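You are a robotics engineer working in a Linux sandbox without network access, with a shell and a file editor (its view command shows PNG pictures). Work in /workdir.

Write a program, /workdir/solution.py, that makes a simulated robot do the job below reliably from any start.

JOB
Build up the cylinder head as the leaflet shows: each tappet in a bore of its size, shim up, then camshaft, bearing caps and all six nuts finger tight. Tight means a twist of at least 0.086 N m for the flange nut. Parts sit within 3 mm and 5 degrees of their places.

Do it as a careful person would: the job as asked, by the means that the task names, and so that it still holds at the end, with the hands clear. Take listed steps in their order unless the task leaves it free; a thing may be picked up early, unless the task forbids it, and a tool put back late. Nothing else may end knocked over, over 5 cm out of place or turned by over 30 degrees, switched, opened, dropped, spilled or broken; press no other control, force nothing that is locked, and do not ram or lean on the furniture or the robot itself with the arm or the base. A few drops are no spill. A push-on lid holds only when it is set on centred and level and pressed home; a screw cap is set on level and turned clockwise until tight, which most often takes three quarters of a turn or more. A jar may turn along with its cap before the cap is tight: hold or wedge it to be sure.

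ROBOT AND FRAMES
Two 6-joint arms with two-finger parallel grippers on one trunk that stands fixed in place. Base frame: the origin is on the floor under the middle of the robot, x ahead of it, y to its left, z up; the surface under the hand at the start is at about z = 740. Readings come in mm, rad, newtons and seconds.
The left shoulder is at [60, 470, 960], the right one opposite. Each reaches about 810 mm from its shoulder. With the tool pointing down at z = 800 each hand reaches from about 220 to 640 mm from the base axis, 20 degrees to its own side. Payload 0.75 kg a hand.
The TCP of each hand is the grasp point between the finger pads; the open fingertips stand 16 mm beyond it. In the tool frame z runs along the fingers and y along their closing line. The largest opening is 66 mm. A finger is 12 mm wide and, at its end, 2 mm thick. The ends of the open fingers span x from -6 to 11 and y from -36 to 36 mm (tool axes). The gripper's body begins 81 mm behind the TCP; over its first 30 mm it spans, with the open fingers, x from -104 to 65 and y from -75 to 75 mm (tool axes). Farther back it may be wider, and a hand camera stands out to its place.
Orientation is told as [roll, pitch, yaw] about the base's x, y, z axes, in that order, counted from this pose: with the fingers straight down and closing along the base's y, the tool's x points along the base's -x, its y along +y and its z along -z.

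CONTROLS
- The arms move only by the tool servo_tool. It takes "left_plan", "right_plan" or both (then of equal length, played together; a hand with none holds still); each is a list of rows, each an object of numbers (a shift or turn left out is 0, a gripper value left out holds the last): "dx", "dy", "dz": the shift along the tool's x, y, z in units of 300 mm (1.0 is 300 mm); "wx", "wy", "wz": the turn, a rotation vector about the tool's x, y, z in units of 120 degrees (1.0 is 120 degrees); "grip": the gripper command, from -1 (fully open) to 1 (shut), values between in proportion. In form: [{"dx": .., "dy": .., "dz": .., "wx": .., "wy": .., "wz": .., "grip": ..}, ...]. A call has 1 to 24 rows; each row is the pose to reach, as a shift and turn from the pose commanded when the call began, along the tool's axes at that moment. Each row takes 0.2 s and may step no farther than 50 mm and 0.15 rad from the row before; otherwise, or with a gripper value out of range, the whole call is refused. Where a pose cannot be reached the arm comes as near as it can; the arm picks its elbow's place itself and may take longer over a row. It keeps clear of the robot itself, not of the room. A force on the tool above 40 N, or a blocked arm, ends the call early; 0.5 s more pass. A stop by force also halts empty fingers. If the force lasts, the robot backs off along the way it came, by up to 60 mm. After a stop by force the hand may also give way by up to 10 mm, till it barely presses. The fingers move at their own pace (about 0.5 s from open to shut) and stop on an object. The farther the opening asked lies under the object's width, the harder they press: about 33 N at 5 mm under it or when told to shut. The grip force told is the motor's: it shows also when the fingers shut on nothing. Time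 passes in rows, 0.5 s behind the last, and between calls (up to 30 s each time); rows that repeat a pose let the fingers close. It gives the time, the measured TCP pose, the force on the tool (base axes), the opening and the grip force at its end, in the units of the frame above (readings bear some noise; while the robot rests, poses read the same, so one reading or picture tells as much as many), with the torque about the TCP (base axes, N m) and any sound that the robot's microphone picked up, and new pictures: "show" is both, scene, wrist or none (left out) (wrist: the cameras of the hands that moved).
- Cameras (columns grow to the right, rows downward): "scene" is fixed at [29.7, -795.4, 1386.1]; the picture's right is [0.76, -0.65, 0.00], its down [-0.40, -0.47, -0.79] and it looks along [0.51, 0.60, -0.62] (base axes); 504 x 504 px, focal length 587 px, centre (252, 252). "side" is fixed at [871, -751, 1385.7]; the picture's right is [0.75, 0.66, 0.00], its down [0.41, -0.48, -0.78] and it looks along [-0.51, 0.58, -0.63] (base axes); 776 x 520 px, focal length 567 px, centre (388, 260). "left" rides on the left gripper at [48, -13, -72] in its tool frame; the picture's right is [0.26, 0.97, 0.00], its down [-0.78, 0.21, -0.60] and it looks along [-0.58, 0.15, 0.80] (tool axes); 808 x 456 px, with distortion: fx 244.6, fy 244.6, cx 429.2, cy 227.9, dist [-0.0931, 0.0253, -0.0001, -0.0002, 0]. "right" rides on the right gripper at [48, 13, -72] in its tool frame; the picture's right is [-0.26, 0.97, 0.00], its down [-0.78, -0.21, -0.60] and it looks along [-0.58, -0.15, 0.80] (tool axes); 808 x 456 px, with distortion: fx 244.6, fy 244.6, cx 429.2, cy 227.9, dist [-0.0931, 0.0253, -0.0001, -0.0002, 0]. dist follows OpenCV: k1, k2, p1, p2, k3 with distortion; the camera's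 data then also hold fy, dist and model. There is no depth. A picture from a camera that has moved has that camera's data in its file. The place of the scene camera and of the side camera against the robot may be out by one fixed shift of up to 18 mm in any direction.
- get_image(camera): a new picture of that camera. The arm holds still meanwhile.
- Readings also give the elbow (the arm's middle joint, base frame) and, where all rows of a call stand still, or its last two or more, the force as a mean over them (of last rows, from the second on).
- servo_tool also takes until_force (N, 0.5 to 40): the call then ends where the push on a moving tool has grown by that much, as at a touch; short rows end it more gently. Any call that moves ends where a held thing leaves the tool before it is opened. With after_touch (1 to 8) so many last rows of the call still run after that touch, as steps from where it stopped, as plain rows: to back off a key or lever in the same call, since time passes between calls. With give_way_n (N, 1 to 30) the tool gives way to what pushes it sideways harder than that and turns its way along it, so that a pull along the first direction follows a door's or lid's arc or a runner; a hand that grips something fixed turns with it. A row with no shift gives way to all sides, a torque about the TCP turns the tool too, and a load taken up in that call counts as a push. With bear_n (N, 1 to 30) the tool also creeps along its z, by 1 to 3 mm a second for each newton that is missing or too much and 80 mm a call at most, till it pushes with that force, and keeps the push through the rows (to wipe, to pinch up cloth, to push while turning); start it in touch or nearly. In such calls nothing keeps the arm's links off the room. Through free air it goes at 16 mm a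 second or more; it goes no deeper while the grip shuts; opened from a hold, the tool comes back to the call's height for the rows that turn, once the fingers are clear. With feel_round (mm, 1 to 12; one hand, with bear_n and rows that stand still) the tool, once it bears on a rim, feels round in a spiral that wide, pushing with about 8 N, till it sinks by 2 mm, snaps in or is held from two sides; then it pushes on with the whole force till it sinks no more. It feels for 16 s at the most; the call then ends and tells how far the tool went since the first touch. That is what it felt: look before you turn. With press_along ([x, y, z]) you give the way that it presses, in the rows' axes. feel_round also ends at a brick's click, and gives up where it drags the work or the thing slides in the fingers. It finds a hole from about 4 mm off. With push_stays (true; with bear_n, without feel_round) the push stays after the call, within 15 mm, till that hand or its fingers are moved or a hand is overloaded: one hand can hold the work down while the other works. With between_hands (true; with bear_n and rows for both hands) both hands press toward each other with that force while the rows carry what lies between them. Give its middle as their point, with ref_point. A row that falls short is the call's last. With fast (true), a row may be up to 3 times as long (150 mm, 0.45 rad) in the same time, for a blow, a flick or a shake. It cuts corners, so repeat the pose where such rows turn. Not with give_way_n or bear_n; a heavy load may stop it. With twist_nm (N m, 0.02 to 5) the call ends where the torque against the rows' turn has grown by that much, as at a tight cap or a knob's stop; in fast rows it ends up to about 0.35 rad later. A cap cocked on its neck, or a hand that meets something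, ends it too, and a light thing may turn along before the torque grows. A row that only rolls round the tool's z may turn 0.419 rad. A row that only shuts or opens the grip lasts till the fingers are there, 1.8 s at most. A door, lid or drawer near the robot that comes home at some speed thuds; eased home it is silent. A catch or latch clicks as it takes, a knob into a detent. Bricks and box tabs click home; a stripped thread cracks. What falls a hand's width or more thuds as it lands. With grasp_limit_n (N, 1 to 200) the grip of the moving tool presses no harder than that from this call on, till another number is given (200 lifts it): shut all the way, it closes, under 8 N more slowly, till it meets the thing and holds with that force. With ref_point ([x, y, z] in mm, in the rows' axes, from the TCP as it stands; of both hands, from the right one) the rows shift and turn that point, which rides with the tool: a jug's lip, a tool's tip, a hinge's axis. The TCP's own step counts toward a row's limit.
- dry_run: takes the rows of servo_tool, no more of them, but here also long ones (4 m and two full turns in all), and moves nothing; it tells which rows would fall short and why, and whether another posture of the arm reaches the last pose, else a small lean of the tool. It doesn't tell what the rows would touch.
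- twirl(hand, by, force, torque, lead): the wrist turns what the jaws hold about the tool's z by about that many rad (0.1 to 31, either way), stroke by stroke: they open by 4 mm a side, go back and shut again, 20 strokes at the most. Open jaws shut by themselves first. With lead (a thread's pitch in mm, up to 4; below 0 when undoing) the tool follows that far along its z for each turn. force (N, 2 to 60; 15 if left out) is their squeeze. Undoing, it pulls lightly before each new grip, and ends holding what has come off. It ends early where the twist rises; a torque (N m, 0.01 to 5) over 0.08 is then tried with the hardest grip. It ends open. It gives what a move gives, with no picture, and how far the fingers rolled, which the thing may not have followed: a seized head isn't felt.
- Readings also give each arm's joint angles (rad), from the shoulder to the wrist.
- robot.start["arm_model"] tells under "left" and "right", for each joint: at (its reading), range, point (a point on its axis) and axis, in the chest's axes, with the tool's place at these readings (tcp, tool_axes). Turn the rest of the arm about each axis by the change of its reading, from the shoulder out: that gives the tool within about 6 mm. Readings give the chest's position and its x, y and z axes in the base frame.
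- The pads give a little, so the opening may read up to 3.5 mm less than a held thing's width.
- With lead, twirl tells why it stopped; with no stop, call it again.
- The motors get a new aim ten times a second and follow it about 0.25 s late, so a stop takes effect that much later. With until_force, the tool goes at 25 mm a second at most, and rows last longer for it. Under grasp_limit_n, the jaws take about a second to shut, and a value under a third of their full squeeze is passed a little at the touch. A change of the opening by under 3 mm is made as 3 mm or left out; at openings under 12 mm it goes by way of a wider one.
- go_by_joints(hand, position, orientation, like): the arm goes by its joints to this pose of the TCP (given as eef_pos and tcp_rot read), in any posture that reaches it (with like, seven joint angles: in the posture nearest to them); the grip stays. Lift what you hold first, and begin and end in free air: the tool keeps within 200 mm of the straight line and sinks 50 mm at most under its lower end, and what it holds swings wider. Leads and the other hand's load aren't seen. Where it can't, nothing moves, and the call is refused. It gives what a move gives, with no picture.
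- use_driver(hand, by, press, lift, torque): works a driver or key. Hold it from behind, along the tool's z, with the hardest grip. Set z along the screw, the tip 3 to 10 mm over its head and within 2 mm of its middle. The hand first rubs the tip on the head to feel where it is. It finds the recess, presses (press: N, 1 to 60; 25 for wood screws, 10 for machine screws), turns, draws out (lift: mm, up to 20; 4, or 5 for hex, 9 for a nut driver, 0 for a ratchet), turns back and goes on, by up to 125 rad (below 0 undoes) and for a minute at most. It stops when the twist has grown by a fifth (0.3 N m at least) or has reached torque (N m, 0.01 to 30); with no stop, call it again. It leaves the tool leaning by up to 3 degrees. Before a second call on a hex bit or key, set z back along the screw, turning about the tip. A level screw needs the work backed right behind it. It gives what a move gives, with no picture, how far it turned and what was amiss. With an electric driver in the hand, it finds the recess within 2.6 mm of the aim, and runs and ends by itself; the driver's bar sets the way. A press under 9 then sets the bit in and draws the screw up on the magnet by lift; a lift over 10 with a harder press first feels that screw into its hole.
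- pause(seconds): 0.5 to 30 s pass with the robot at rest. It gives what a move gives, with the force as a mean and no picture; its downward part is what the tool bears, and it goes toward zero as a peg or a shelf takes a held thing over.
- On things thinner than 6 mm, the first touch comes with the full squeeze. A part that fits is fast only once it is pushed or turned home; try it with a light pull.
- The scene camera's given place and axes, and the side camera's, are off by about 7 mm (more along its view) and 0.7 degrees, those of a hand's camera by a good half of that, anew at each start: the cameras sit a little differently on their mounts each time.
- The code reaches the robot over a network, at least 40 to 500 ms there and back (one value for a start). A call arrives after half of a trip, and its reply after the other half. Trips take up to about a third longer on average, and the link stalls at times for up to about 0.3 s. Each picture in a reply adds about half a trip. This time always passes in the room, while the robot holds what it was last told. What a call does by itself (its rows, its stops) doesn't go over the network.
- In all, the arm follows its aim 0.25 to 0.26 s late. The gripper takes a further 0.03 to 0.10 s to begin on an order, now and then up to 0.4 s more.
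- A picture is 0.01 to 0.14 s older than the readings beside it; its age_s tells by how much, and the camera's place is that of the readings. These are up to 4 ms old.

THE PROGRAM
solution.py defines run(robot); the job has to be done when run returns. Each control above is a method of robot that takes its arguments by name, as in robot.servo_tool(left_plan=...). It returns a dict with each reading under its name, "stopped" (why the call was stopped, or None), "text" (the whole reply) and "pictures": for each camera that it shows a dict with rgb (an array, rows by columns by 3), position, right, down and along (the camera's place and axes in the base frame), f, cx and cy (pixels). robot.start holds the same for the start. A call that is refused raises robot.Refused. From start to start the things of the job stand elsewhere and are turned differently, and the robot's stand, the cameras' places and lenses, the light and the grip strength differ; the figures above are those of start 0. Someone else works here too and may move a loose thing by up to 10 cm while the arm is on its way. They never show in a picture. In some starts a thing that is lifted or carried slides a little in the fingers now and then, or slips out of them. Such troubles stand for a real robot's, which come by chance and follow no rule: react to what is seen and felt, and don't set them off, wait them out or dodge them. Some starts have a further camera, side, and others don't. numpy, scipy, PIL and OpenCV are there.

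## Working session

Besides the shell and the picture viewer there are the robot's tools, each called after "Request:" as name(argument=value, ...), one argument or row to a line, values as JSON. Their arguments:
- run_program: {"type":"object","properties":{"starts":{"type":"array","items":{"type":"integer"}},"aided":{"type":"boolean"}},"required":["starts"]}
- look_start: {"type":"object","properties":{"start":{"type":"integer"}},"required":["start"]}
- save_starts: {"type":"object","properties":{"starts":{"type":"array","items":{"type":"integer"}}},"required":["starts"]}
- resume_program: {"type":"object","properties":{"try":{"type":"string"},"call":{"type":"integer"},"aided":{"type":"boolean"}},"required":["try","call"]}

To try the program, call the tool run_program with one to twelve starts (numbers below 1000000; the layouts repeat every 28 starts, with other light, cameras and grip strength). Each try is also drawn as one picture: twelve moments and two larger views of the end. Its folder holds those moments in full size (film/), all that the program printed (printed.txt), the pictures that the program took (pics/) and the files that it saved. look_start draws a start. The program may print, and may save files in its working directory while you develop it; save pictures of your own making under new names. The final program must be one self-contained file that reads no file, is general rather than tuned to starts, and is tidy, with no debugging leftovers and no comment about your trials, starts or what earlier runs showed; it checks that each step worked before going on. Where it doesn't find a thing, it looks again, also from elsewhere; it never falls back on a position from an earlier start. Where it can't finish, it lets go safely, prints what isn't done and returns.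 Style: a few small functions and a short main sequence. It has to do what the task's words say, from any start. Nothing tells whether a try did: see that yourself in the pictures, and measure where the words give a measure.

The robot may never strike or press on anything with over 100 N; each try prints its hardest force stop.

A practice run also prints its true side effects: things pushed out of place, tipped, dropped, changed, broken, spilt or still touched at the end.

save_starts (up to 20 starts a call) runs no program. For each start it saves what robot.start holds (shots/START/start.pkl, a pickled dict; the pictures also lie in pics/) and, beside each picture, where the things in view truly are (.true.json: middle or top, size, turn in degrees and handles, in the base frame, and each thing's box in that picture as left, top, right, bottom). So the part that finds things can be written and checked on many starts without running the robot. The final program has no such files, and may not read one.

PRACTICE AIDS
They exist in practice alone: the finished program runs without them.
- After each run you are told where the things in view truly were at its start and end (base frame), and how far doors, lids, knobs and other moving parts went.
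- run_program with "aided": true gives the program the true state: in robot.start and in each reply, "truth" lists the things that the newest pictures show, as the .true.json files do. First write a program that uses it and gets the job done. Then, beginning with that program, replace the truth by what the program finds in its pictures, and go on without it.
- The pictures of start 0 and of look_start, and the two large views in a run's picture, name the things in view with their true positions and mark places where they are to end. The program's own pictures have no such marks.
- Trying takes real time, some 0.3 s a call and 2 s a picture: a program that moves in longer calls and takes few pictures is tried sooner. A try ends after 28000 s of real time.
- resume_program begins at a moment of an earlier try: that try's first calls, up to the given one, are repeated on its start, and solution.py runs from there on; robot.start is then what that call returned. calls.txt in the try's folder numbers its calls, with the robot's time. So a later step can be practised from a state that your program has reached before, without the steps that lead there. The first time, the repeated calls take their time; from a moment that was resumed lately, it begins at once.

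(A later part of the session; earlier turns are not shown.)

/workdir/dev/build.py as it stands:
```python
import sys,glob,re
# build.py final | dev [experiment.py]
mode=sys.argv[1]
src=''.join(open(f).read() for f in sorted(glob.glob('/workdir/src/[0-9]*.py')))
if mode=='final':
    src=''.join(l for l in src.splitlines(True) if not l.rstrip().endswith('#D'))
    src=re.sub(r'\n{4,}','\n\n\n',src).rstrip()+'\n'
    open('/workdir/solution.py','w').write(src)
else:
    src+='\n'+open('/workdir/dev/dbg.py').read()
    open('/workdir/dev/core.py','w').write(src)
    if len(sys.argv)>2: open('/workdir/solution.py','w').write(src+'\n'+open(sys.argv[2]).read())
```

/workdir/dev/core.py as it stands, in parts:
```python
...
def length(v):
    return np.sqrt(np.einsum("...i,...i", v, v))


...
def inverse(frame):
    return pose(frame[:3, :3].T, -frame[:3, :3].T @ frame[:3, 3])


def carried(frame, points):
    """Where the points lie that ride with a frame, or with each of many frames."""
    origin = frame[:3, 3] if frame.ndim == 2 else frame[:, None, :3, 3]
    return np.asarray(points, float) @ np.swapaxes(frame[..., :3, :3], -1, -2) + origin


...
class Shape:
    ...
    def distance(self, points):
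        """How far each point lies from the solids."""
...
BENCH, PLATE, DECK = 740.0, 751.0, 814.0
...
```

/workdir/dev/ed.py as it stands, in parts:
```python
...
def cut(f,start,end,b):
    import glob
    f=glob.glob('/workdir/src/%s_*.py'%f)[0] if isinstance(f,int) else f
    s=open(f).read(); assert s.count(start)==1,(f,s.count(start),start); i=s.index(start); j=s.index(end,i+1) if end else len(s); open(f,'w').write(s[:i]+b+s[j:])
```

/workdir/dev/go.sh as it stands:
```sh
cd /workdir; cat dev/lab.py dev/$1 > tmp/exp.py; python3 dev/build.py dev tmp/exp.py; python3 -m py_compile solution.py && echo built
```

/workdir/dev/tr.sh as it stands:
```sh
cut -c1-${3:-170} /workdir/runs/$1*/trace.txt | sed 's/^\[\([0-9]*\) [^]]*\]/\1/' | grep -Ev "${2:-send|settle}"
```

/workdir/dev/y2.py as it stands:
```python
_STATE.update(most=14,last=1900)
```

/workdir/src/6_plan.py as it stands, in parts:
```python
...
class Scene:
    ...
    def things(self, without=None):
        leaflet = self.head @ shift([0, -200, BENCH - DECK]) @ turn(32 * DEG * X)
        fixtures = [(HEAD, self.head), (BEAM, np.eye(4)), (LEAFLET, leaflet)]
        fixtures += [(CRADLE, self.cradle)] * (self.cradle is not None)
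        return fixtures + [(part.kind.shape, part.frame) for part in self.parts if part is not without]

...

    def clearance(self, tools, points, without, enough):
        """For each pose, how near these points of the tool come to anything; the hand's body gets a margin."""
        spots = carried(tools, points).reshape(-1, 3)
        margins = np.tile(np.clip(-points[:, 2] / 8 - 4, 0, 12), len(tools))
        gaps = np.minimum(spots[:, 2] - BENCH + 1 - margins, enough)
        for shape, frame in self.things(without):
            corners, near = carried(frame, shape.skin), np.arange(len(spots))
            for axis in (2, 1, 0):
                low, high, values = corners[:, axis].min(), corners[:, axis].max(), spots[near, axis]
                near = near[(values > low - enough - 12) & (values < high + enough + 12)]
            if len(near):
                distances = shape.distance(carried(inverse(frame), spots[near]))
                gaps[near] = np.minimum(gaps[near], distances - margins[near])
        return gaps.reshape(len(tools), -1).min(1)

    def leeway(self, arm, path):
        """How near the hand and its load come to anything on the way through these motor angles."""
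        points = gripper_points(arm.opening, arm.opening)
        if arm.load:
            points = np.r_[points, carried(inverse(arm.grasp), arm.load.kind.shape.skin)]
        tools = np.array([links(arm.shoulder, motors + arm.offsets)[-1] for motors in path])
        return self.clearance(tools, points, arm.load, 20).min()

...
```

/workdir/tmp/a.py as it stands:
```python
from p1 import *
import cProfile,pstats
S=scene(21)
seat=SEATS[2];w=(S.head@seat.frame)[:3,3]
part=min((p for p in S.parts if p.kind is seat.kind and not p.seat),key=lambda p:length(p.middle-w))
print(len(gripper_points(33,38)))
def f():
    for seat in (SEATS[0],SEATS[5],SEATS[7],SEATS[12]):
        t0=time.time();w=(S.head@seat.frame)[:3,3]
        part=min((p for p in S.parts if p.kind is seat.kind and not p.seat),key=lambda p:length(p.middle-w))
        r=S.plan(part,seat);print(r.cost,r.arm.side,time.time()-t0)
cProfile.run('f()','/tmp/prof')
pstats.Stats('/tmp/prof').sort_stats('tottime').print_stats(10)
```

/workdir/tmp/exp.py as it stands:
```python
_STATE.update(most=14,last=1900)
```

```bash
cd /workdir && cat dev/ed.py && cat > tmp/e.py <<'E'
from ed import *
cut(6,"    def clearance(self","    def leeway(self",'''    def gaps(self, spots, without, enough):
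        """How far each spot lies from anything, up to what is enough."""
        gaps = np.minimum(spots[:, 2] - BENCH + 1, enough)
        for shape, frame in self.things(without):
            corners, near = carried(frame, shape.skin), np.arange(len(spots))
            for axis in (2, 1, 0):
                values = spots[near, axis]
                near = near[(values > corners[:, axis].min() - enough) & (values < corners[:, axis].max() + enough)]
            if len(near):
                gaps[near] = np.minimum(gaps[near], shape.distance(carried(inverse(frame), spots[near])))
        return gaps

    def clearance(self, tools, points, without, enough):
        """For each pose, how near these points of the tool come to anything; the hand's body gets a margin."""
        margins = np.clip(-points[:, 2] / 8 - 4, 0, 12)
        cells, cell = np.unique(20 * np.round(points / 20), axis=0, return_inverse=True)
        rough = self.gaps(carried(tools, cells).reshape(-1, 3), without, enough + 30).reshape(len(tools), -1)
        gaps = rough[:, cell.ravel()] - length(points - cells[cell.ravel()]) - margins
        tool, point = np.nonzero(gaps < enough)
        spots = np.einsum("nij,nj->ni", tools[tool, :3, :3], points[point]) + tools[tool, :3, 3]
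        gaps[tool, point] = self.gaps(spots, without, enough + 12) - margins[point]
        return np.minimum(gaps.min(1), enough)

''')
E
cp src/6_plan.py tmp/6_before.py; dev/py ../tmp/e.py && python3 dev/build.py dev && dev/py ../tmp/a.py 2>&1 | tail -32 | head -22
```

```text
def sub(f,a,b):
    import glob
    f=glob.glob('/workdir/src/%s_*.py'%f)[0] if isinstance(f,int) else f
    s=open(f).read(); assert s.count(a)==1,(f,s.count(a),a); open(f,'w').write(s.replace(a,b))
def cut(f,start,end,b):
    import glob
    f=glob.glob('/workdir/src/%s_*.py'%f)[0] if isinstance(f,int) else f
    s=open(f).read(); assert s.count(start)==1,(f,s.count(start),start); i=s.index(start); j=s.index(end,i+1) if end else len(s); open(f,'w').write(s[:i]+b+s[j:])
844
3.549920103812706 left 6.760176420211792
3.972999111874326 left 8.040017127990723
1.8411664227708788 right 0.6122589111328125
3.2565882209998636 right 2.6599011421203613
Sun Jan  3 14:25:30 2027    /tmp/prof

         1467690 function calls (1467682 primitive calls) in 18.071 seconds

   Ordered by: internal time
   List reduced from 183 to 10 due to restriction <10>

   ncalls  tottime  percall  cumtime  percall filename:lineno(function)
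     2809    6.546    0.002    9.231    0.003 /workdir/dev/core.py:246(distance)
      860    2.311    0.003   13.179    0.015 /workdir/dev/core.py:1045(gaps)
    50470    1.789    0.000    1.789    0.000 {built-in method numpy._core._multiarray_umath.c_einsum}
     1196    1.109    0.001    1.307    0.001 /workdir/dev/core.py:619(joint_angles)
   105367    1.004    0.000    1.004    0.000 {method 'reduce' of 'numpy.ufunc' objects}
      430    0.954    0.002   15.350    0.036 /workdir/dev/core.py:1057(clearance)
    19695    0.838    0.000    0.925    0.000 /workdir/dev/core.py:73(carried)
    50040    0.460    0.000    2.109    0.000 /workdir/dev/core.py:35(length)
      430    0.313    0.001    0.313    0.001 {method 'argsort' of 'numpy.ndarray' objects}
```

```bash
cd /workdir && sh dev/go.sh y2.py && rm -rf tmp/src_039 && cp -r src tmp/src_039 && df -h /workdir /tmp | tail -2
```

```text
built
/dev/vda        252G   13G   69G  16% /
/dev/vda        252G   13G   69G  16% /
```

Request:
run_program(
  starts=[85,87,89,90,91,101,103,105,106,108,110,111],
  aided=true,
)

```text
start 85: the program ran to its end; ended at 3191 s after 1398 calls; force stops 0; side effects: none; picture: runs/039_start85/film.png
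truly, at the start (base frame, mm): large tappet middle [408.0, 280.0, 757.0], turned -100.0 degrees; small tappet middle [396.0, 211.0, 757.0], turned -100.0 degrees; large tappet middle [335.0, 222.0, 757.0], turned -100.0 degrees; small tappet middle [469.0, 269.0, 757.0], turned -100.0 degrees; large tappet middle [347.0, 291.0, 757.0], turned -100.0 degrees; small tappet middle [457.0, 200.0, 757.0], turned -100.0 degrees; camshaft middle [543.0, -148.0, 763.0], turned -94.0 degrees; bearing cap middle [450.0, -435.0, 754.0], turned -118.0 degrees; bearing cap middle [422.0, -486.0, 754.0], turned -118.0 degrees; bearing cap middle [395.0, -537.0, 754.0], turned -118.0 degrees; flange nut middle [380.0, -397.0, 750.0], turned -118.0 degrees; flange nut middle [340.0, -375.0, 750.0], turned -118.0 degrees; flange nut middle [353.0, -448.0, 750.0], turned -118.0 degrees; flange nut middle [312.0, -426.0, 750.0], turned -118.0 degrees; flange nut middle [325.0, -499.0, 750.0], turned -118.0 degrees; flange nut middle [285.0, -478.0, 750.0], turned -118.0 degrees
truly, at the end (base frame, mm): large tappet middle [400.0, -84.0, 811.0], turned 120.0 degrees; small tappet middle [400.0, -136.0, 811.0], turned -16.0 degrees; large tappet middle [400.0, -176.0, 811.0], turned -114.0 degrees; small tappet middle [400.0, -44.0, 811.0], turned 55.0 degrees; large tappet middle [400.0, 8.0, 811.0], turned 18.0 degrees; small tappet middle [400.0, -228.0, 811.0], turned -110.0 degrees; camshaft middle [400.0, -91.0, 842.0], turned -90.0 degrees; bearing cap middle [400.0, -203.0, 852.0], turned -90.0 degrees; bearing cap middle [401.0, -109.0, 852.0], turned -90.0 degrees; bearing cap middle [400.0, -19.0, 852.0], turned 90.0 degrees; flange nut middle [377.0, -202.0, 868.0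], turned 24.0 degrees; flange nut middle [423.0, -202.0, 868.0], turned -29.0 degrees; flange nut middle [423.0, -18.0, 868.0], turned 113.0 degrees; flange nut middle [423.0, -110.0, 868.0], turned 33.0 degrees; flange nut middle [377.0, -18.0, 868.0], turned 93.0 degrees; flange nut middle [377.0, -110.0, 868.0], turned 83.0 degrees

start 87: the program crashed; ended at 1883 s after 858 calls; force stops 0; side effects: none; picture: runs/039_start87/film.png
truly, at the start (base frame, mm): large tappet middle [411.0, 238.0, 757.0], turned -75.0 degrees; small tappet middle [429.0, 170.0, 757.0], turned -75.0 degrees; large tappet middle [369.0, 154.0, 757.0], turned -75.0 degrees; small tappet middle [470.0, 254.0, 757.0], turned -75.0 degrees; large tappet middle [351.0, 222.0, 757.0], turned -75.0 degrees; small tappet middle [489.0, 187.0, 757.0], turned -75.0 degrees; camshaft middle [361.0, -143.0, 780.0], turned -92.0 degrees; bearing cap middle [500.0, -387.0, 754.0], turned -59.0 degrees; bearing cap middle [530.0, -437.0, 754.0], turned -59.0 degrees; bearing cap middle [560.0, -487.0, 754.0], turned -59.0 degrees; flange nut middle [432.0, -428.0, 750.0], turned -59.0 degrees; flange nut middle [393.0, -452.0, 750.0], turned -59.0 degrees; flange nut middle [462.0, -478.0, 750.0], turned -59.0 degrees; flange nut middle [423.0, -501.0, 750.0], turned -59.0 degrees; flange nut middle [492.0, -527.0, 750.0], turned -59.0 degrees; flange nut middle [453.0, -551.0, 750.0], turned -59.0 degrees
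truly, at the end (base frame, mm): large tappet middle [500.0, -84.0, 811.0], turned -176.0 degrees; small tappet middle [500.0, -228.0, 811.0], turned -154.0 degrees; large tappet middle [500.0, -176.0, 811.0], turned 162.0 degrees; small tappet middle [500.0, -44.0, 811.0], turned -29.0 degrees; large tappet middle [500.0, 8.0, 811.0], turned 25.0 degrees; small tappet middle [500.0, -136.0, 811.0], turned -54.0 degrees; camshaft middle [500.0, -92.0, 842.0], turned -90.0 degrees; bearing cap middle [500.0, -202.0, 852.0], turned -90.0 degrees; bearing cap middle [500.0, -110.0, 853.0], turned -89.0 degrees; bearing cap middle [500.0, -18.0, 853.0], turned -90.0 degrees; flange nut middle [523.0, -202.0, 868.0], turned 172.0 degrees; flange nut middle [530.0, -155.0, 820.0], turned 73.0 degrees; flange nut middle [462.0, -478.0, 750.0], turned -59.0 degrees; flange nut middle [423.0, -501.0, 750.0], turned -59.0 degrees; flange nut middle [492.0, -527.0, 750.0], turned -59.0 degrees; flange nut middle [453.0, -551.0, 750.0], turned -59.0 degrees
too many troubles

start 89: the program ran to its end; ended at 2416 s after 1101 calls; force stops 0; side effects: none; picture: runs/039_start89/film.png
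truly, at the start (base frame, mm): large tappet middle [563.0, 269.0, 757.0], turned -115.0 degrees; small tappet middle [533.0, 206.0, 757.0], turned -115.0 degrees; large tappet middle [477.0, 232.0, 757.0], turned -115.0 degrees; small tappet middle [619.0, 243.0, 757.0], turned -115.0 degrees; large tappet middle [507.0, 296.0, 757.0], turned -115.0 degrees; small tappet middle [589.0, 179.0, 757.0], turned -115.0 degrees; camshaft middle [318.0, -101.0, 780.0], turned -84.0 degrees; bearing cap middle [540.0, -385.0, 754.0], turned -76.0 degrees; bearing cap middle [554.0, -442.0, 754.0], turned -76.0 degrees; bearing cap middle [568.0, -498.0, 754.0], turned -76.0 degrees; flange nut middle [463.0, -404.0, 750.0], turned -76.0 degrees; flange nut middle [419.0, -415.0, 750.0], turned -76.0 degrees; flange nut middle [477.0, -461.0, 750.0], turned -76.0 degrees; flange nut middle [433.0, -472.0, 750.0], turned -76.0 degrees; flange nut middle [491.0, -517.0, 750.0], turned -76.0 degrees; flange nut middle [447.0, -528.0, 750.0], turned -76.0 degrees
truly, at the end (base frame, mm): large tappet middle [500.0, -84.0, 811.0], turned -105.0 degrees; small tappet middle [500.0, -136.0, 811.0], turned -149.0 degrees; large tappet middle [500.0, -176.0, 811.0], turned 19.0 degrees; small tappet middle [500.0, -44.0, 811.0], turned -162.0 degrees; large tappet middle [500.0, 9.0, 811.0], turned -106.0 degrees; small tappet middle [500.0, -228.0, 811.0], turned -142.0 degrees; camshaft middle [500.0, -92.0, 842.0], turned -90.0 degrees; bearing cap middle [500.0, -203.0, 852.0], turned -90.0 degrees; bearing cap middle [500.0, -110.0, 852.0], turned -92.0 degrees; bearing cap middle [500.0, -18.0, 852.0], turned -90.0 degrees; flange nut middle [523.0, -202.0, 868.0],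 turned 169.0 degrees; flange nut middle [523.0, -110.0, 868.0], turned 158.0 degrees; flange nut middle [523.0, -18.0, 868.0], turned 47.0 degrees; flange nut middle [477.0, -202.0, 868.0], turned 20.0 degrees; flange nut middle [477.0, -110.0, 868.0], turned 58.0 degrees; flange nut middle [477.0, -18.0, 868.0], turned 68.0 degrees

start 90: the program ran to its end; ended at 3224 s after 1258 calls; force stops 0; side effects: none; picture: runs/039_start90/film.png
truly, at the start (base frame, mm): large tappet middle [633.0, 299.0, 757.0], turned -83.0 degrees; small tappet middle [642.0, 229.0, 757.0], turned -83.0 degrees; large tappet middle [581.0, 221.0, 757.0], turned -83.0 degrees; small tappet middle [695.0, 307.0, 757.0], turned -83.0 degrees; large tappet middle [572.0, 291.0, 757.0], turned -83.0 degrees; small tappet middle [704.0, 237.0, 757.0], turned -83.0 degrees; camshaft middle [374.0, -35.0, 780.0], turned -99.0 degrees; bearing cap middle [599.0, -361.0, 754.0], turned -99.0 degrees; bearing cap middle [591.0, -418.0, 754.0], turned -99.0 degrees; bearing cap middle [582.0, -476.0, 754.0], turned -99.0 degrees; flange nut middle [521.0, -349.0, 750.0], turned -99.0 degrees; flange nut middle [476.0, -342.0, 750.0], turned -99.0 degrees; flange nut middle [513.0, -406.0, 750.0], turned -99.0 degrees; flange nut middle [467.0, -400.0, 750.0], turned -99.0 degrees; flange nut middle [504.0, -464.0, 750.0], turned -99.0 degrees; flange nut middle [459.0, -457.0, 750.0], turned -99.0 degrees
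truly, at the end (base frame, mm): large tappet middle [550.0, 58.0, 811.0], turned -163.0 degrees; small tappet middle [550.0, -178.0, 811.0], turned -44.0 degrees; large tappet middle [550.0, -126.0, 811.0], turned -95.0 degrees; small tappet middle [550.0, 6.0, 811.0], turned -74.0 degrees; large tappet middle [550.0, -34.0, 811.0], turned -71.0 degrees; small tappet middle [550.0, -86.0, 811.0], turned -44.0 degrees; camshaft middle [550.0, -41.0, 842.0], turned -90.0 degrees; bearing cap middle [550.0, -153.0, 852.0], turned -90.0 degrees; bearing cap middle [550.0, -61.0, 852.0], turned -90.0 degrees; bearing cap middle [550.0, 32.0, 852.0], turned 90.0 degrees; flange nut middle [573.0, -152.0, 868.0], turned -1.0 degrees; flange nut middle [573.0, -60.0, 868.0], turned 10.0 degrees; flange nut middle [573.0, 32.0, 868.0], turned -119.0 degrees; flange nut middle [527.0, -152.0, 868.0], turned 169.0 degrees; flange nut middle [527.0, -60.0, 868.0], turned 0.0 degrees; flange nut middle [527.0, 32.0, 868.0], turned 9.0 degrees

start 91: the program ran to its end; ended at 2878 s after 1233 calls; force stops 0; side effects: none; picture: runs/039_start91/film.png
truly, at the start (base frame, mm): large tappet middle [388.0, 378.0, 757.0], turned -80.0 degrees; small tappet middle [401.0, 309.0, 757.0], turned -80.0 degrees; large tappet middle [340.0, 298.0, 757.0], turned -80.0 degrees; small tappet middle [449.0, 389.0, 757.0], turned -80.0 degrees; large tappet middle [327.0, 367.0, 757.0], turned -80.0 degrees; small tappet middle [462.0, 320.0, 757.0], turned -80.0 degrees; camshaft middle [365.0, 62.0, 780.0], turned -89.0 degrees; bearing cap middle [527.0, -175.0, 754.0], turned -72.0 degrees; bearing cap middle [546.0, -230.0, 754.0], turned -72.0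 degrees; bearing cap middle [564.0, -285.0, 754.0], turned -72.0 degrees; flange nut middle [452.0, -200.0, 750.0], turned -72.0 degrees; flange nut middle [409.0, -215.0, 750.0], turned -72.0 degrees; flange nut middle [471.0, -255.0, 750.0], turned -72.0 degrees; flange nut middle [427.0, -270.0, 750.0], turned -72.0 degrees; flange nut middle [489.0, -310.0, 750.0], turned -72.0 degrees; flange nut middle [445.0, -325.0, 750.0], turned -72.0 degrees
truly, at the end (base frame, mm): large tappet middle [500.0, 66.0, 811.0], turned 30.0 degrees; small tappet middle [500.0, -78.0, 811.0], turned -127.0 degrees; large tappet middle [500.0, -26.0, 811.0], turned 21.0 degrees; small tappet middle [500.0, 106.0, 811.0], turned -103.0 degrees; large tappet middle [500.0, 158.0, 811.0], turned 29.0 degrees; small tappet middle [500.0, 14.0, 811.0], turned -123.0 degrees; camshaft middle [500.0, 59.0, 842.0], turned -90.0 degrees; bearing cap middle [500.0, -53.0, 852.0], turned -90.0 degrees; bearing cap middle [500.0, 133.0, 852.0], turned 90.0 degrees; bearing cap middle [500.0, 39.0, 852.0], turned 90.0 degrees; flange nut middle [523.0, -52.0, 868.0], turned 12.0 degrees; flange nut middle [523.0, 40.0, 868.0], turned 12.0 degrees; flange nut middle [523.0, 132.0, 868.0], turned -15.0 degrees; flange nut middle [477.0, -52.0, 868.0], turned -177.0 degrees; flange nut middle [477.0, 40.0, 868.0], turned 12.0 degrees; flange nut middle [477.0, 132.0, 868.0], turned 23.0 degrees

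start 101: the program ran to its end; ended at 2830 s after 1216 calls; force stops 0; side effects: none; picture: runs/039_start101/film.png
truly, at the start (base frame, mm): large tappet middle [489.0, 373.0, 757.0], turned -105.0 degrees; small tappet middle [470.0, 305.0, 757.0], turned -105.0 degrees; large tappet middle [410.0, 322.0, 757.0], turned -105.0 degrees; small tappet middle [548.0, 356.0, 757.0], turned -105.0 degrees; large tappet middle [429.0, 389.0, 757.0], turned -105.0 degrees; small tappet middle [530.0, 289.0, 757.0], turned -105.0 degrees; camshaft middle [338.0, 2.0, 780.0], turned -101.0 degrees; bearing cap middle [478.0, -288.0, 754.0], turned -93.0 degrees; bearing cap middle [475.0, -346.0, 754.0], turned -93.0 degrees; bearing cap middle [472.0, -404.0, 754.0], turned -93.0 degrees; flange nut middle [399.0, -284.0, 750.0], turned -93.0 degrees; flange nut middle [353.0, -281.0, 750.0], turned -93.0 degrees; flange nut middle [396.0, -342.0, 750.0], turned -93.0 degrees; flange nut middle [350.0, -339.0, 750.0], turned -93.0 degrees; flange nut middle [393.0, -400.0, 750.0], turned -93.0 degrees; flange nut middle [347.0, -397.0, 750.0], turned -93.0 degrees
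truly, at the end (base frame, mm): large tappet middle [500.0, 16.0, 811.0], turned 123.0 degrees; small tappet middle [500.0, -36.0, 811.0], turned 105.0 degrees; large tappet middle [500.0, -76.0, 811.0], turned 145.0 degrees; small tappet middle [500.0, 56.0, 811.0], turned -135.0 degrees; large tappet middle [500.0, 108.0, 811.0], turned -10.0 degrees; small tappet middle [500.0, -128.0, 811.0], turned -20.0 degrees; camshaft middle [500.0, 8.0, 842.0], turned -90.0 degrees; bearing cap middle [500.0, -103.0, 852.0], turned -90.0 degrees; bearing cap middle [500.0, -10.0, 852.0], turned 90.0 degrees; bearing cap middle [500.0, 81.0, 852.0], turned -90.0 degrees; flange nut middle [523.0, -102.0, 868.0], turned 5.0 degrees; flange nut middle [523.0, -10.0, 868.0], turned -166.0 degrees; flange nut middle [523.0, 82.0, 868.0], turned -138.0 degrees; flange nut middle [477.0, -102.0, 868.0], turned 83.0 degrees; flange nut middle [477.0, -10.0, 868.0], turned 105.0 degrees; flange nut middle [477.0, 82.0, 868.0], turned -148.0 degrees

start 103: the program ran to its end; ended at 2429 s after 1109 calls; force stops 0; side effects: none; picture: runs/039_start103/film.png
truly, at the start (base frame, mm): large tappet middle [399.0, 314.0, 757.0], turned -96.0 degrees; small tappet middle [392.0, 245.0, 757.0], turned -96.0 degrees; large tappet middle [330.0, 251.0, 757.0], turned -96.0 degrees; small tappet middle [460.0, 308.0, 757.0], turned -96.0 degrees; large tappet middle [337.0, 321.0, 757.0], turned -96.0 degrees; small tappet middle [453.0, 239.0, 757.0], turned -96.0 degrees; camshaft middle [285.0, -55.0, 780.0], turned -89.0 degrees; bearing cap middle [568.0, -344.0, 754.0], turned -82.0 degrees; bearing cap middle [576.0, -402.0, 754.0], turned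 -82.0 degrees; bearing cap middle [584.0, -459.0, 754.0], turned -82.0 degrees; flange nut middle [490.0, -355.0, 750.0], turned -82.0 degrees; flange nut middle [444.0, -361.0, 750.0], turned -82.0 degrees; flange nut middle [498.0, -412.0, 750.0], turned -82.0 degrees; flange nut middle [452.0, -419.0, 750.0], turned -82.0 degrees; flange nut middle [506.0, -470.0, 750.0], turned -82.0 degrees; flange nut middle [460.0, -476.0, 750.0], turned -82.0 degrees
truly, at the end (base frame, mm): large tappet middle [450.0, -34.0, 811.0], turned 123.0 degrees; small tappet middle [450.0, -86.0, 811.0], turned 99.0 degrees; large tappet middle [450.0, -126.0, 811.0], turned -60.0 degrees; small tappet middle [450.0, 6.0, 811.0], turned 45.0 degrees; large tappet middle [450.0, 58.0, 811.0], turned 30.0 degrees; small tappet middle [450.0, -178.0, 811.0], turned -9.0 degrees; camshaft middle [450.0, -41.0, 842.0], turned -90.0 degrees; bearing cap middle [450.0, -152.0, 852.0], turned -90.0 degrees; bearing cap middle [450.0, -61.0, 852.0], turned -91.0 degrees; bearing cap middle [450.0, 32.0, 852.0], turned 89.0 degrees; flange nut middle [473.0, -152.0, 868.0], turned -57.0 degrees; flange nut middle [473.0, -60.0, 868.0], turned -169.0 degrees; flange nut middle [473.0, 32.0, 868.0], turned -98.0 degrees; flange nut middle [427.0, -152.0, 868.0], turned 22.0 degrees; flange nut middle [427.0, -60.0, 868.0], turned -67.0 degrees; flange nut middle [427.0, 32.0, 868.0], turned 71.0 degrees

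start 105: the program ran to its end; ended at 2890 s after 1223 calls; force stops 0; side effects: none; picture: runs/039_start105/film.png
truly, at the start (base frame, mm): large tappet middle [633.0, 400.0, 757.0], turned -96.0 degrees; small tappet middle [625.0, 331.0, 757.0], turned -96.0 degrees; large tappet middle [564.0, 338.0, 757.0], turned -96.0 degrees; small tappet middle [695.0, 393.0, 757.0], turned -96.0 degrees; large tappet middle [572.0, 407.0, 757.0], turned -96.0 degrees; small tappet middle [687.0, 324.0, 757.0], turned -96.0 degrees; camshaft middle [464.0, 7.0, 780.0], turned -91.0 degrees; bearing cap middle [610.0, -254.0, 754.0], turned -101.0 degrees; bearing cap middle [599.0, -311.0, 754.0], turned -101.0 degrees; bearing cap middle [588.0, -368.0, 754.0], turned -101.0 degrees; flange nut middle [533.0, -239.0, 750.0], turned -101.0 degrees; flange nut middle [488.0, -230.0, 750.0], turned -101.0 degrees; flange nut middle [522.0, -296.0, 750.0], turned -101.0 degrees; flange nut middle [477.0, -287.0, 750.0], turned -101.0 degrees; flange nut middle [511.0, -353.0, 750.0], turned -101.0 degrees; flange nut middle [466.0, -344.0, 750.0], turned -101.0 degrees
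truly, at the end (base frame, mm): large tappet middle [600.0, 66.0, 811.0], turned -112.0 degrees; small tappet middle [600.0, -78.0, 811.0], turned -119.0 degrees; large tappet middle [600.0, -26.0, 811.0], turned 175.0 degrees; small tappet middle [600.0, 106.0, 811.0], turned -126.0 degrees; large tappet middle [600.0, 158.0, 811.0], turned 156.0 degrees; small tappet middle [600.0, 14.0, 811.0], turned -114.0 degrees; camshaft middle [600.0, 59.0, 842.0], turned -90.0 degrees; bearing cap middle [600.0, -53.0, 852.0], turned -90.0 degrees; bearing cap middle [600.0, 39.0, 852.0], turned 90.0 degrees; bearing cap middle [600.0, 132.0, 852.0], turned 90.0 degrees; flange nut middle [623.0, -52.0, 868.0], turned -49.0 degrees; flange nut middle [623.0, 40.0, 868.0], turned -60.0 degrees; flange nut middle [623.0, 132.0, 868.0], turned -70.0 degrees; flange nut middle [577.0, -52.0, 868.0], turned 180.0 degrees; flange nut middle [577.0, 132.0, 868.0], turned 50.0 degrees; flange nut middle [577.0, 40.0, 868.0], turned -50.0 degrees

start 106: the program ran to its end; ended at 2528 s after 1112 calls; force stops 0; side effects: none; picture: runs/039_start106/film.png
truly, at the start (base frame, mm): large tappet middle [466.0, 200.0, 757.0], turned -80.0 degrees; small tappet middle [478.0, 131.0, 757.0], turned -80.0 degrees; large tappet middle [417.0, 120.0, 757.0], turned -80.0 degrees; small tappet middle [527.0, 211.0, 757.0], turned -80.0 degrees; large tappet middle [405.0, 189.0, 757.0], turned -80.0 degrees; small tappet middle [539.0, 142.0, 757.0], turned -80.0 degrees; camshaft middle [284.0, -102.0, 780.0], turned -87.0 degrees; bearing cap middle [553.0, -355.0, 754.0], turned -92.0 degrees; bearing cap middle [551.0, -413.0, 754.0], turned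 -92.0 degrees; bearing cap middle [549.0, -471.0, 754.0], turned -92.0 degrees; flange nut middle [474.0, -352.0, 750.0], turned -92.0 degrees; flange nut middle [428.0, -351.0, 750.0], turned -92.0 degrees; flange nut middle [472.0, -410.0, 750.0], turned -92.0 degrees; flange nut middle [426.0, -409.0, 750.0], turned -92.0 degrees; flange nut middle [470.0, -468.0, 750.0], turned -92.0 degrees; flange nut middle [424.0, -467.0, 750.0], turned -92.0 degrees
truly, at the end (base frame, mm): large tappet middle [450.0, 8.0, 811.0], turned -86.0 degrees; small tappet middle [450.0, -228.0, 811.0], turned -110.0 degrees; large tappet middle [450.0, -176.0, 811.0], turned 171.0 degrees; small tappet middle [450.0, -44.0, 811.0], turned -126.0 degrees; large tappet middle [450.0, -84.0, 811.0], turned -27.0 degrees; small tappet middle [450.0, -136.0, 811.0], turned -95.0 degrees; camshaft middle [450.0, -92.0, 842.0], turned -90.0 degrees; bearing cap middle [450.0, -202.0, 852.0], turned -90.0 degrees; bearing cap middle [450.0, -111.0, 852.0], turned -90.0 degrees; bearing cap middle [450.0, -18.0, 852.0], turned -91.0 degrees; flange nut middle [473.0, -202.0, 868.0], turned 30.0 degrees; flange nut middle [473.0, -110.0, 868.0], turned 180.0 degrees; flange nut middle [473.0, -18.0, 868.0], turned -170.0 degrees; flange nut middle [427.0, -202.0, 868.0], turned 20.0 degrees; flange nut middle [427.0, -18.0, 868.0], turned -171.0 degrees; flange nut middle [427.0, -110.0, 868.0], turned 78.0 degrees

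start 108: the program ran to its end; ended at 2532 s after 1137 calls; force stops 0; side effects: none; picture: runs/039_start108/film.png
truly, at the start (base frame, mm): large tappet middle [446.0, 215.0, 757.0], turned -78.0 degrees; small tappet middle [461.0, 146.0, 757.0], turned -78.0 degrees; large tappet middle [400.0, 133.0, 757.0], turned -78.0 degrees; small tappet middle [507.0, 227.0, 757.0], turned -78.0 degrees; large tappet middle [386.0, 202.0, 757.0], turned -78.0 degrees; small tappet middle [521.0, 159.0, 757.0], turned -78.0 degrees; camshaft middle [284.0, -154.0, 780.0], turned -103.0 degrees; bearing cap middle [513.0, -390.0, 754.0], turned -95.0 degrees; bearing cap middle [508.0, -447.0, 754.0], turned -95.0 degrees; bearing cap middle [503.0, -505.0, 754.0], turned -95.0 degrees; flange nut middle [434.0, -383.0, 750.0], turned -95.0 degrees; flange nut middle [388.0, -379.0, 750.0], turned -95.0 degrees; flange nut middle [429.0, -440.0, 750.0], turned -95.0 degrees; flange nut middle [383.0, -436.0, 750.0], turned -95.0 degrees; flange nut middle [424.0, -498.0, 750.0], turned -95.0 degrees; flange nut middle [378.0, -494.0, 750.0], turned -95.0 degrees
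truly, at the end (base frame, mm): large tappet middle [450.0, -42.0, 811.0], turned -44.0 degrees; small tappet middle [450.0, -278.0, 811.0], turned -28.0 degrees; large tappet middle [450.0, -226.0, 811.0], turned 161.0 degrees; small tappet middle [450.0, -94.0, 811.0], turned -69.0 degrees; large tappet middle [450.0, -134.0, 811.0], turned 11.0 degrees; small tappet middle [450.0, -186.0, 811.0], turned -130.0 degrees; camshaft middle [450.0, -141.0, 842.0], turned -90.0 degrees; bearing cap middle [450.0, -251.0, 852.0], turned -90.0 degrees; bearing cap middle [450.0, -160.0, 852.0], turned -90.0 degrees; bearing cap middle [450.0, -68.0, 852.0], turned -90.0 degrees; flange nut middle [473.0, -252.0, 868.0], turned 30.0 degrees; flange nut middle [473.0, -160.0, 868.0], turned 180.0 degrees; flange nut middle [473.0, -68.0, 868.0], turned 170.0 degrees; flange nut middle [427.0, -252.0, 868.0], turned 19.0 degrees; flange nut middle [427.0, -160.0, 868.0], turned 21.0 degrees; flange nut middle [427.0, -68.0, 868.0], turned 170.0 degrees

start 110: the program ran to its end; ended at 2838 s after 1166 calls; force stops 0; side effects: none; picture: runs/039_start110/film.png
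truly, at the start (base frame, mm): large tappet middle [436.0, 325.0, 757.0], turned -108.0 degrees; small tappet middle [414.0, 258.0, 757.0], turned -108.0 degrees; large tappet middle [355.0, 278.0, 757.0], turned -108.0 degrees; small tappet middle [495.0, 305.0, 757.0], turned -108.0 degrees; large tappet middle [377.0, 344.0, 757.0], turned -108.0 degrees; small tappet middle [473.0, 239.0, 757.0], turned -108.0 degrees; camshaft middle [301.0, -74.0, 780.0], turned -97.0 degrees; bearing cap middle [472.0, -333.0, 754.0], turned -68.0 degrees; bearing cap middle [493.0, -387.0, 754.0], turned -68.0 degrees; bearing cap middle [515.0, -441.0, 754.0], turned -68.0 degrees; flange nut middle [398.0, -362.0, 750.0], turned -68.0 degrees; flange nut middle [356.0, -379.0, 750.0], turned -68.0 degrees; flange nut middle [420.0, -416.0, 750.0], turned -68.0 degrees; flange nut middle [377.0, -433.0, 750.0], turned -68.0 degrees; flange nut middle [441.0, -470.0, 750.0], turned -68.0 degrees; flange nut middle [398.0, -487.0, 750.0], turned -68.0 degrees
truly, at the end (base frame, mm): large tappet middle [450.0, -34.0, 811.0], turned -63.0 degrees; small tappet middle [450.0, -86.0, 811.0], turned 12.0 degrees; large tappet middle [450.0, -126.0, 811.0], turned -158.0 degrees; small tappet middle [450.0, 6.0, 811.0], turned -74.0 degrees; large tappet middle [450.0, 58.0, 811.0], turned -8.0 degrees; small tappet middle [450.0, -178.0, 811.0], turned -43.0 degrees; camshaft middle [450.0, -42.0, 842.0], turned -90.0 degrees; bearing cap middle [450.0, -152.0, 852.0], turned -90.0 degrees; bearing cap middle [450.0, -59.0, 852.0], turned -90.0 degrees; bearing cap middle [450.0, 31.0, 852.0], turned -90.0 degrees; flange nut middle [473.0, -152.0, 868.0], turned 82.0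 degrees; flange nut middle [473.0, -60.0, 868.0], turned 102.0 degrees; flange nut middle [473.0, 32.0, 868.0], turned 63.0 degrees; flange nut middle [427.0, -152.0, 868.0], turned 23.0 degrees; flange nut middle [427.0, -60.0, 868.0], turned 173.0 degrees; flange nut middle [427.0, 32.0, 868.0], turned 67.0 degrees

start 111: the program crashed; ended at 3001 s after 1061 calls; force stops 0; side effects: none; picture: runs/039_start111/film.png
truly, at the start (base frame, mm): large tappet middle [534.0, 360.0, 757.0], turned -96.0 degrees; small tappet middle [526.0, 291.0, 757.0], turned -96.0 degrees; large tappet middle [464.0, 298.0, 757.0], turned -96.0 degrees; small tappet middle [595.0, 354.0, 757.0], turned -96.0 degrees; large tappet middle [472.0, 367.0, 757.0], turned -96.0 degrees; small tappet middle [588.0, 284.0, 757.0], turned -96.0 degrees; camshaft middle [445.0, 21.0, 780.0], turned -86.0 degrees; bearing cap middle [642.0, -226.0, 754.0], turned -78.0 degrees; bearing cap middle [654.0, -282.0, 754.0], turned -78.0 degrees; bearing cap middle [665.0, -339.0, 754.0], turned -78.0 degrees; flange nut middle [565.0, -241.0, 750.0], turned -78.0 degrees; flange nut middle [520.0, -251.0, 750.0], turned -78.0 degrees; flange nut middle [576.0, -298.0, 750.0], turned -78.0 degrees; flange nut middle [531.0, -307.0, 750.0], turned -78.0 degrees; flange nut middle [588.0, -355.0, 750.0], turned -78.0 degrees; flange nut middle [543.0, -364.0, 750.0], turned -78.0 degrees
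truly, at the end (base frame, mm): large tappet middle [600.0, 16.0, 811.0], turned -80.0 degrees; small tappet middle [600.0, -36.0, 811.0], turned -12.0 degrees; large tappet middle [600.0, -76.0, 811.0], turned -152.0 degrees; small tappet middle [600.0, 56.0, 811.0], turned -71.0 degrees; large tappet middle [600.0, 108.0, 811.0], turned -55.0 degrees; small tappet middle [600.0, -128.0, 811.0], turned -33.0 degrees; camshaft middle [600.0, 8.0, 842.0], turned -90.0 degrees; bearing cap middle [600.0, -103.0, 853.0], turned -90.0 degrees; bearing cap middle [600.0, -11.0, 853.0], turned -90.0 degrees; bearing cap middle [600.0, 82.0, 853.0], turned 90.0 degrees; flange nut middle [623.0, -102.0, 868.0], turned -119.0 degrees; flange nut middle [623.0, -10.0, 868.0], turned -110.0 degrees; flange nut middle [451.0, -43.0, 758.0], turned -41.0 degrees; flange nut middle [531.0, -307.0, 750.0], turned -78.0 degrees; flange nut middle [588.0, -355.0, 750.0], turned -78.0 degrees; flange nut middle [543.0, -364.0, 750.0], turned -78.0 degrees
too many troubles
```

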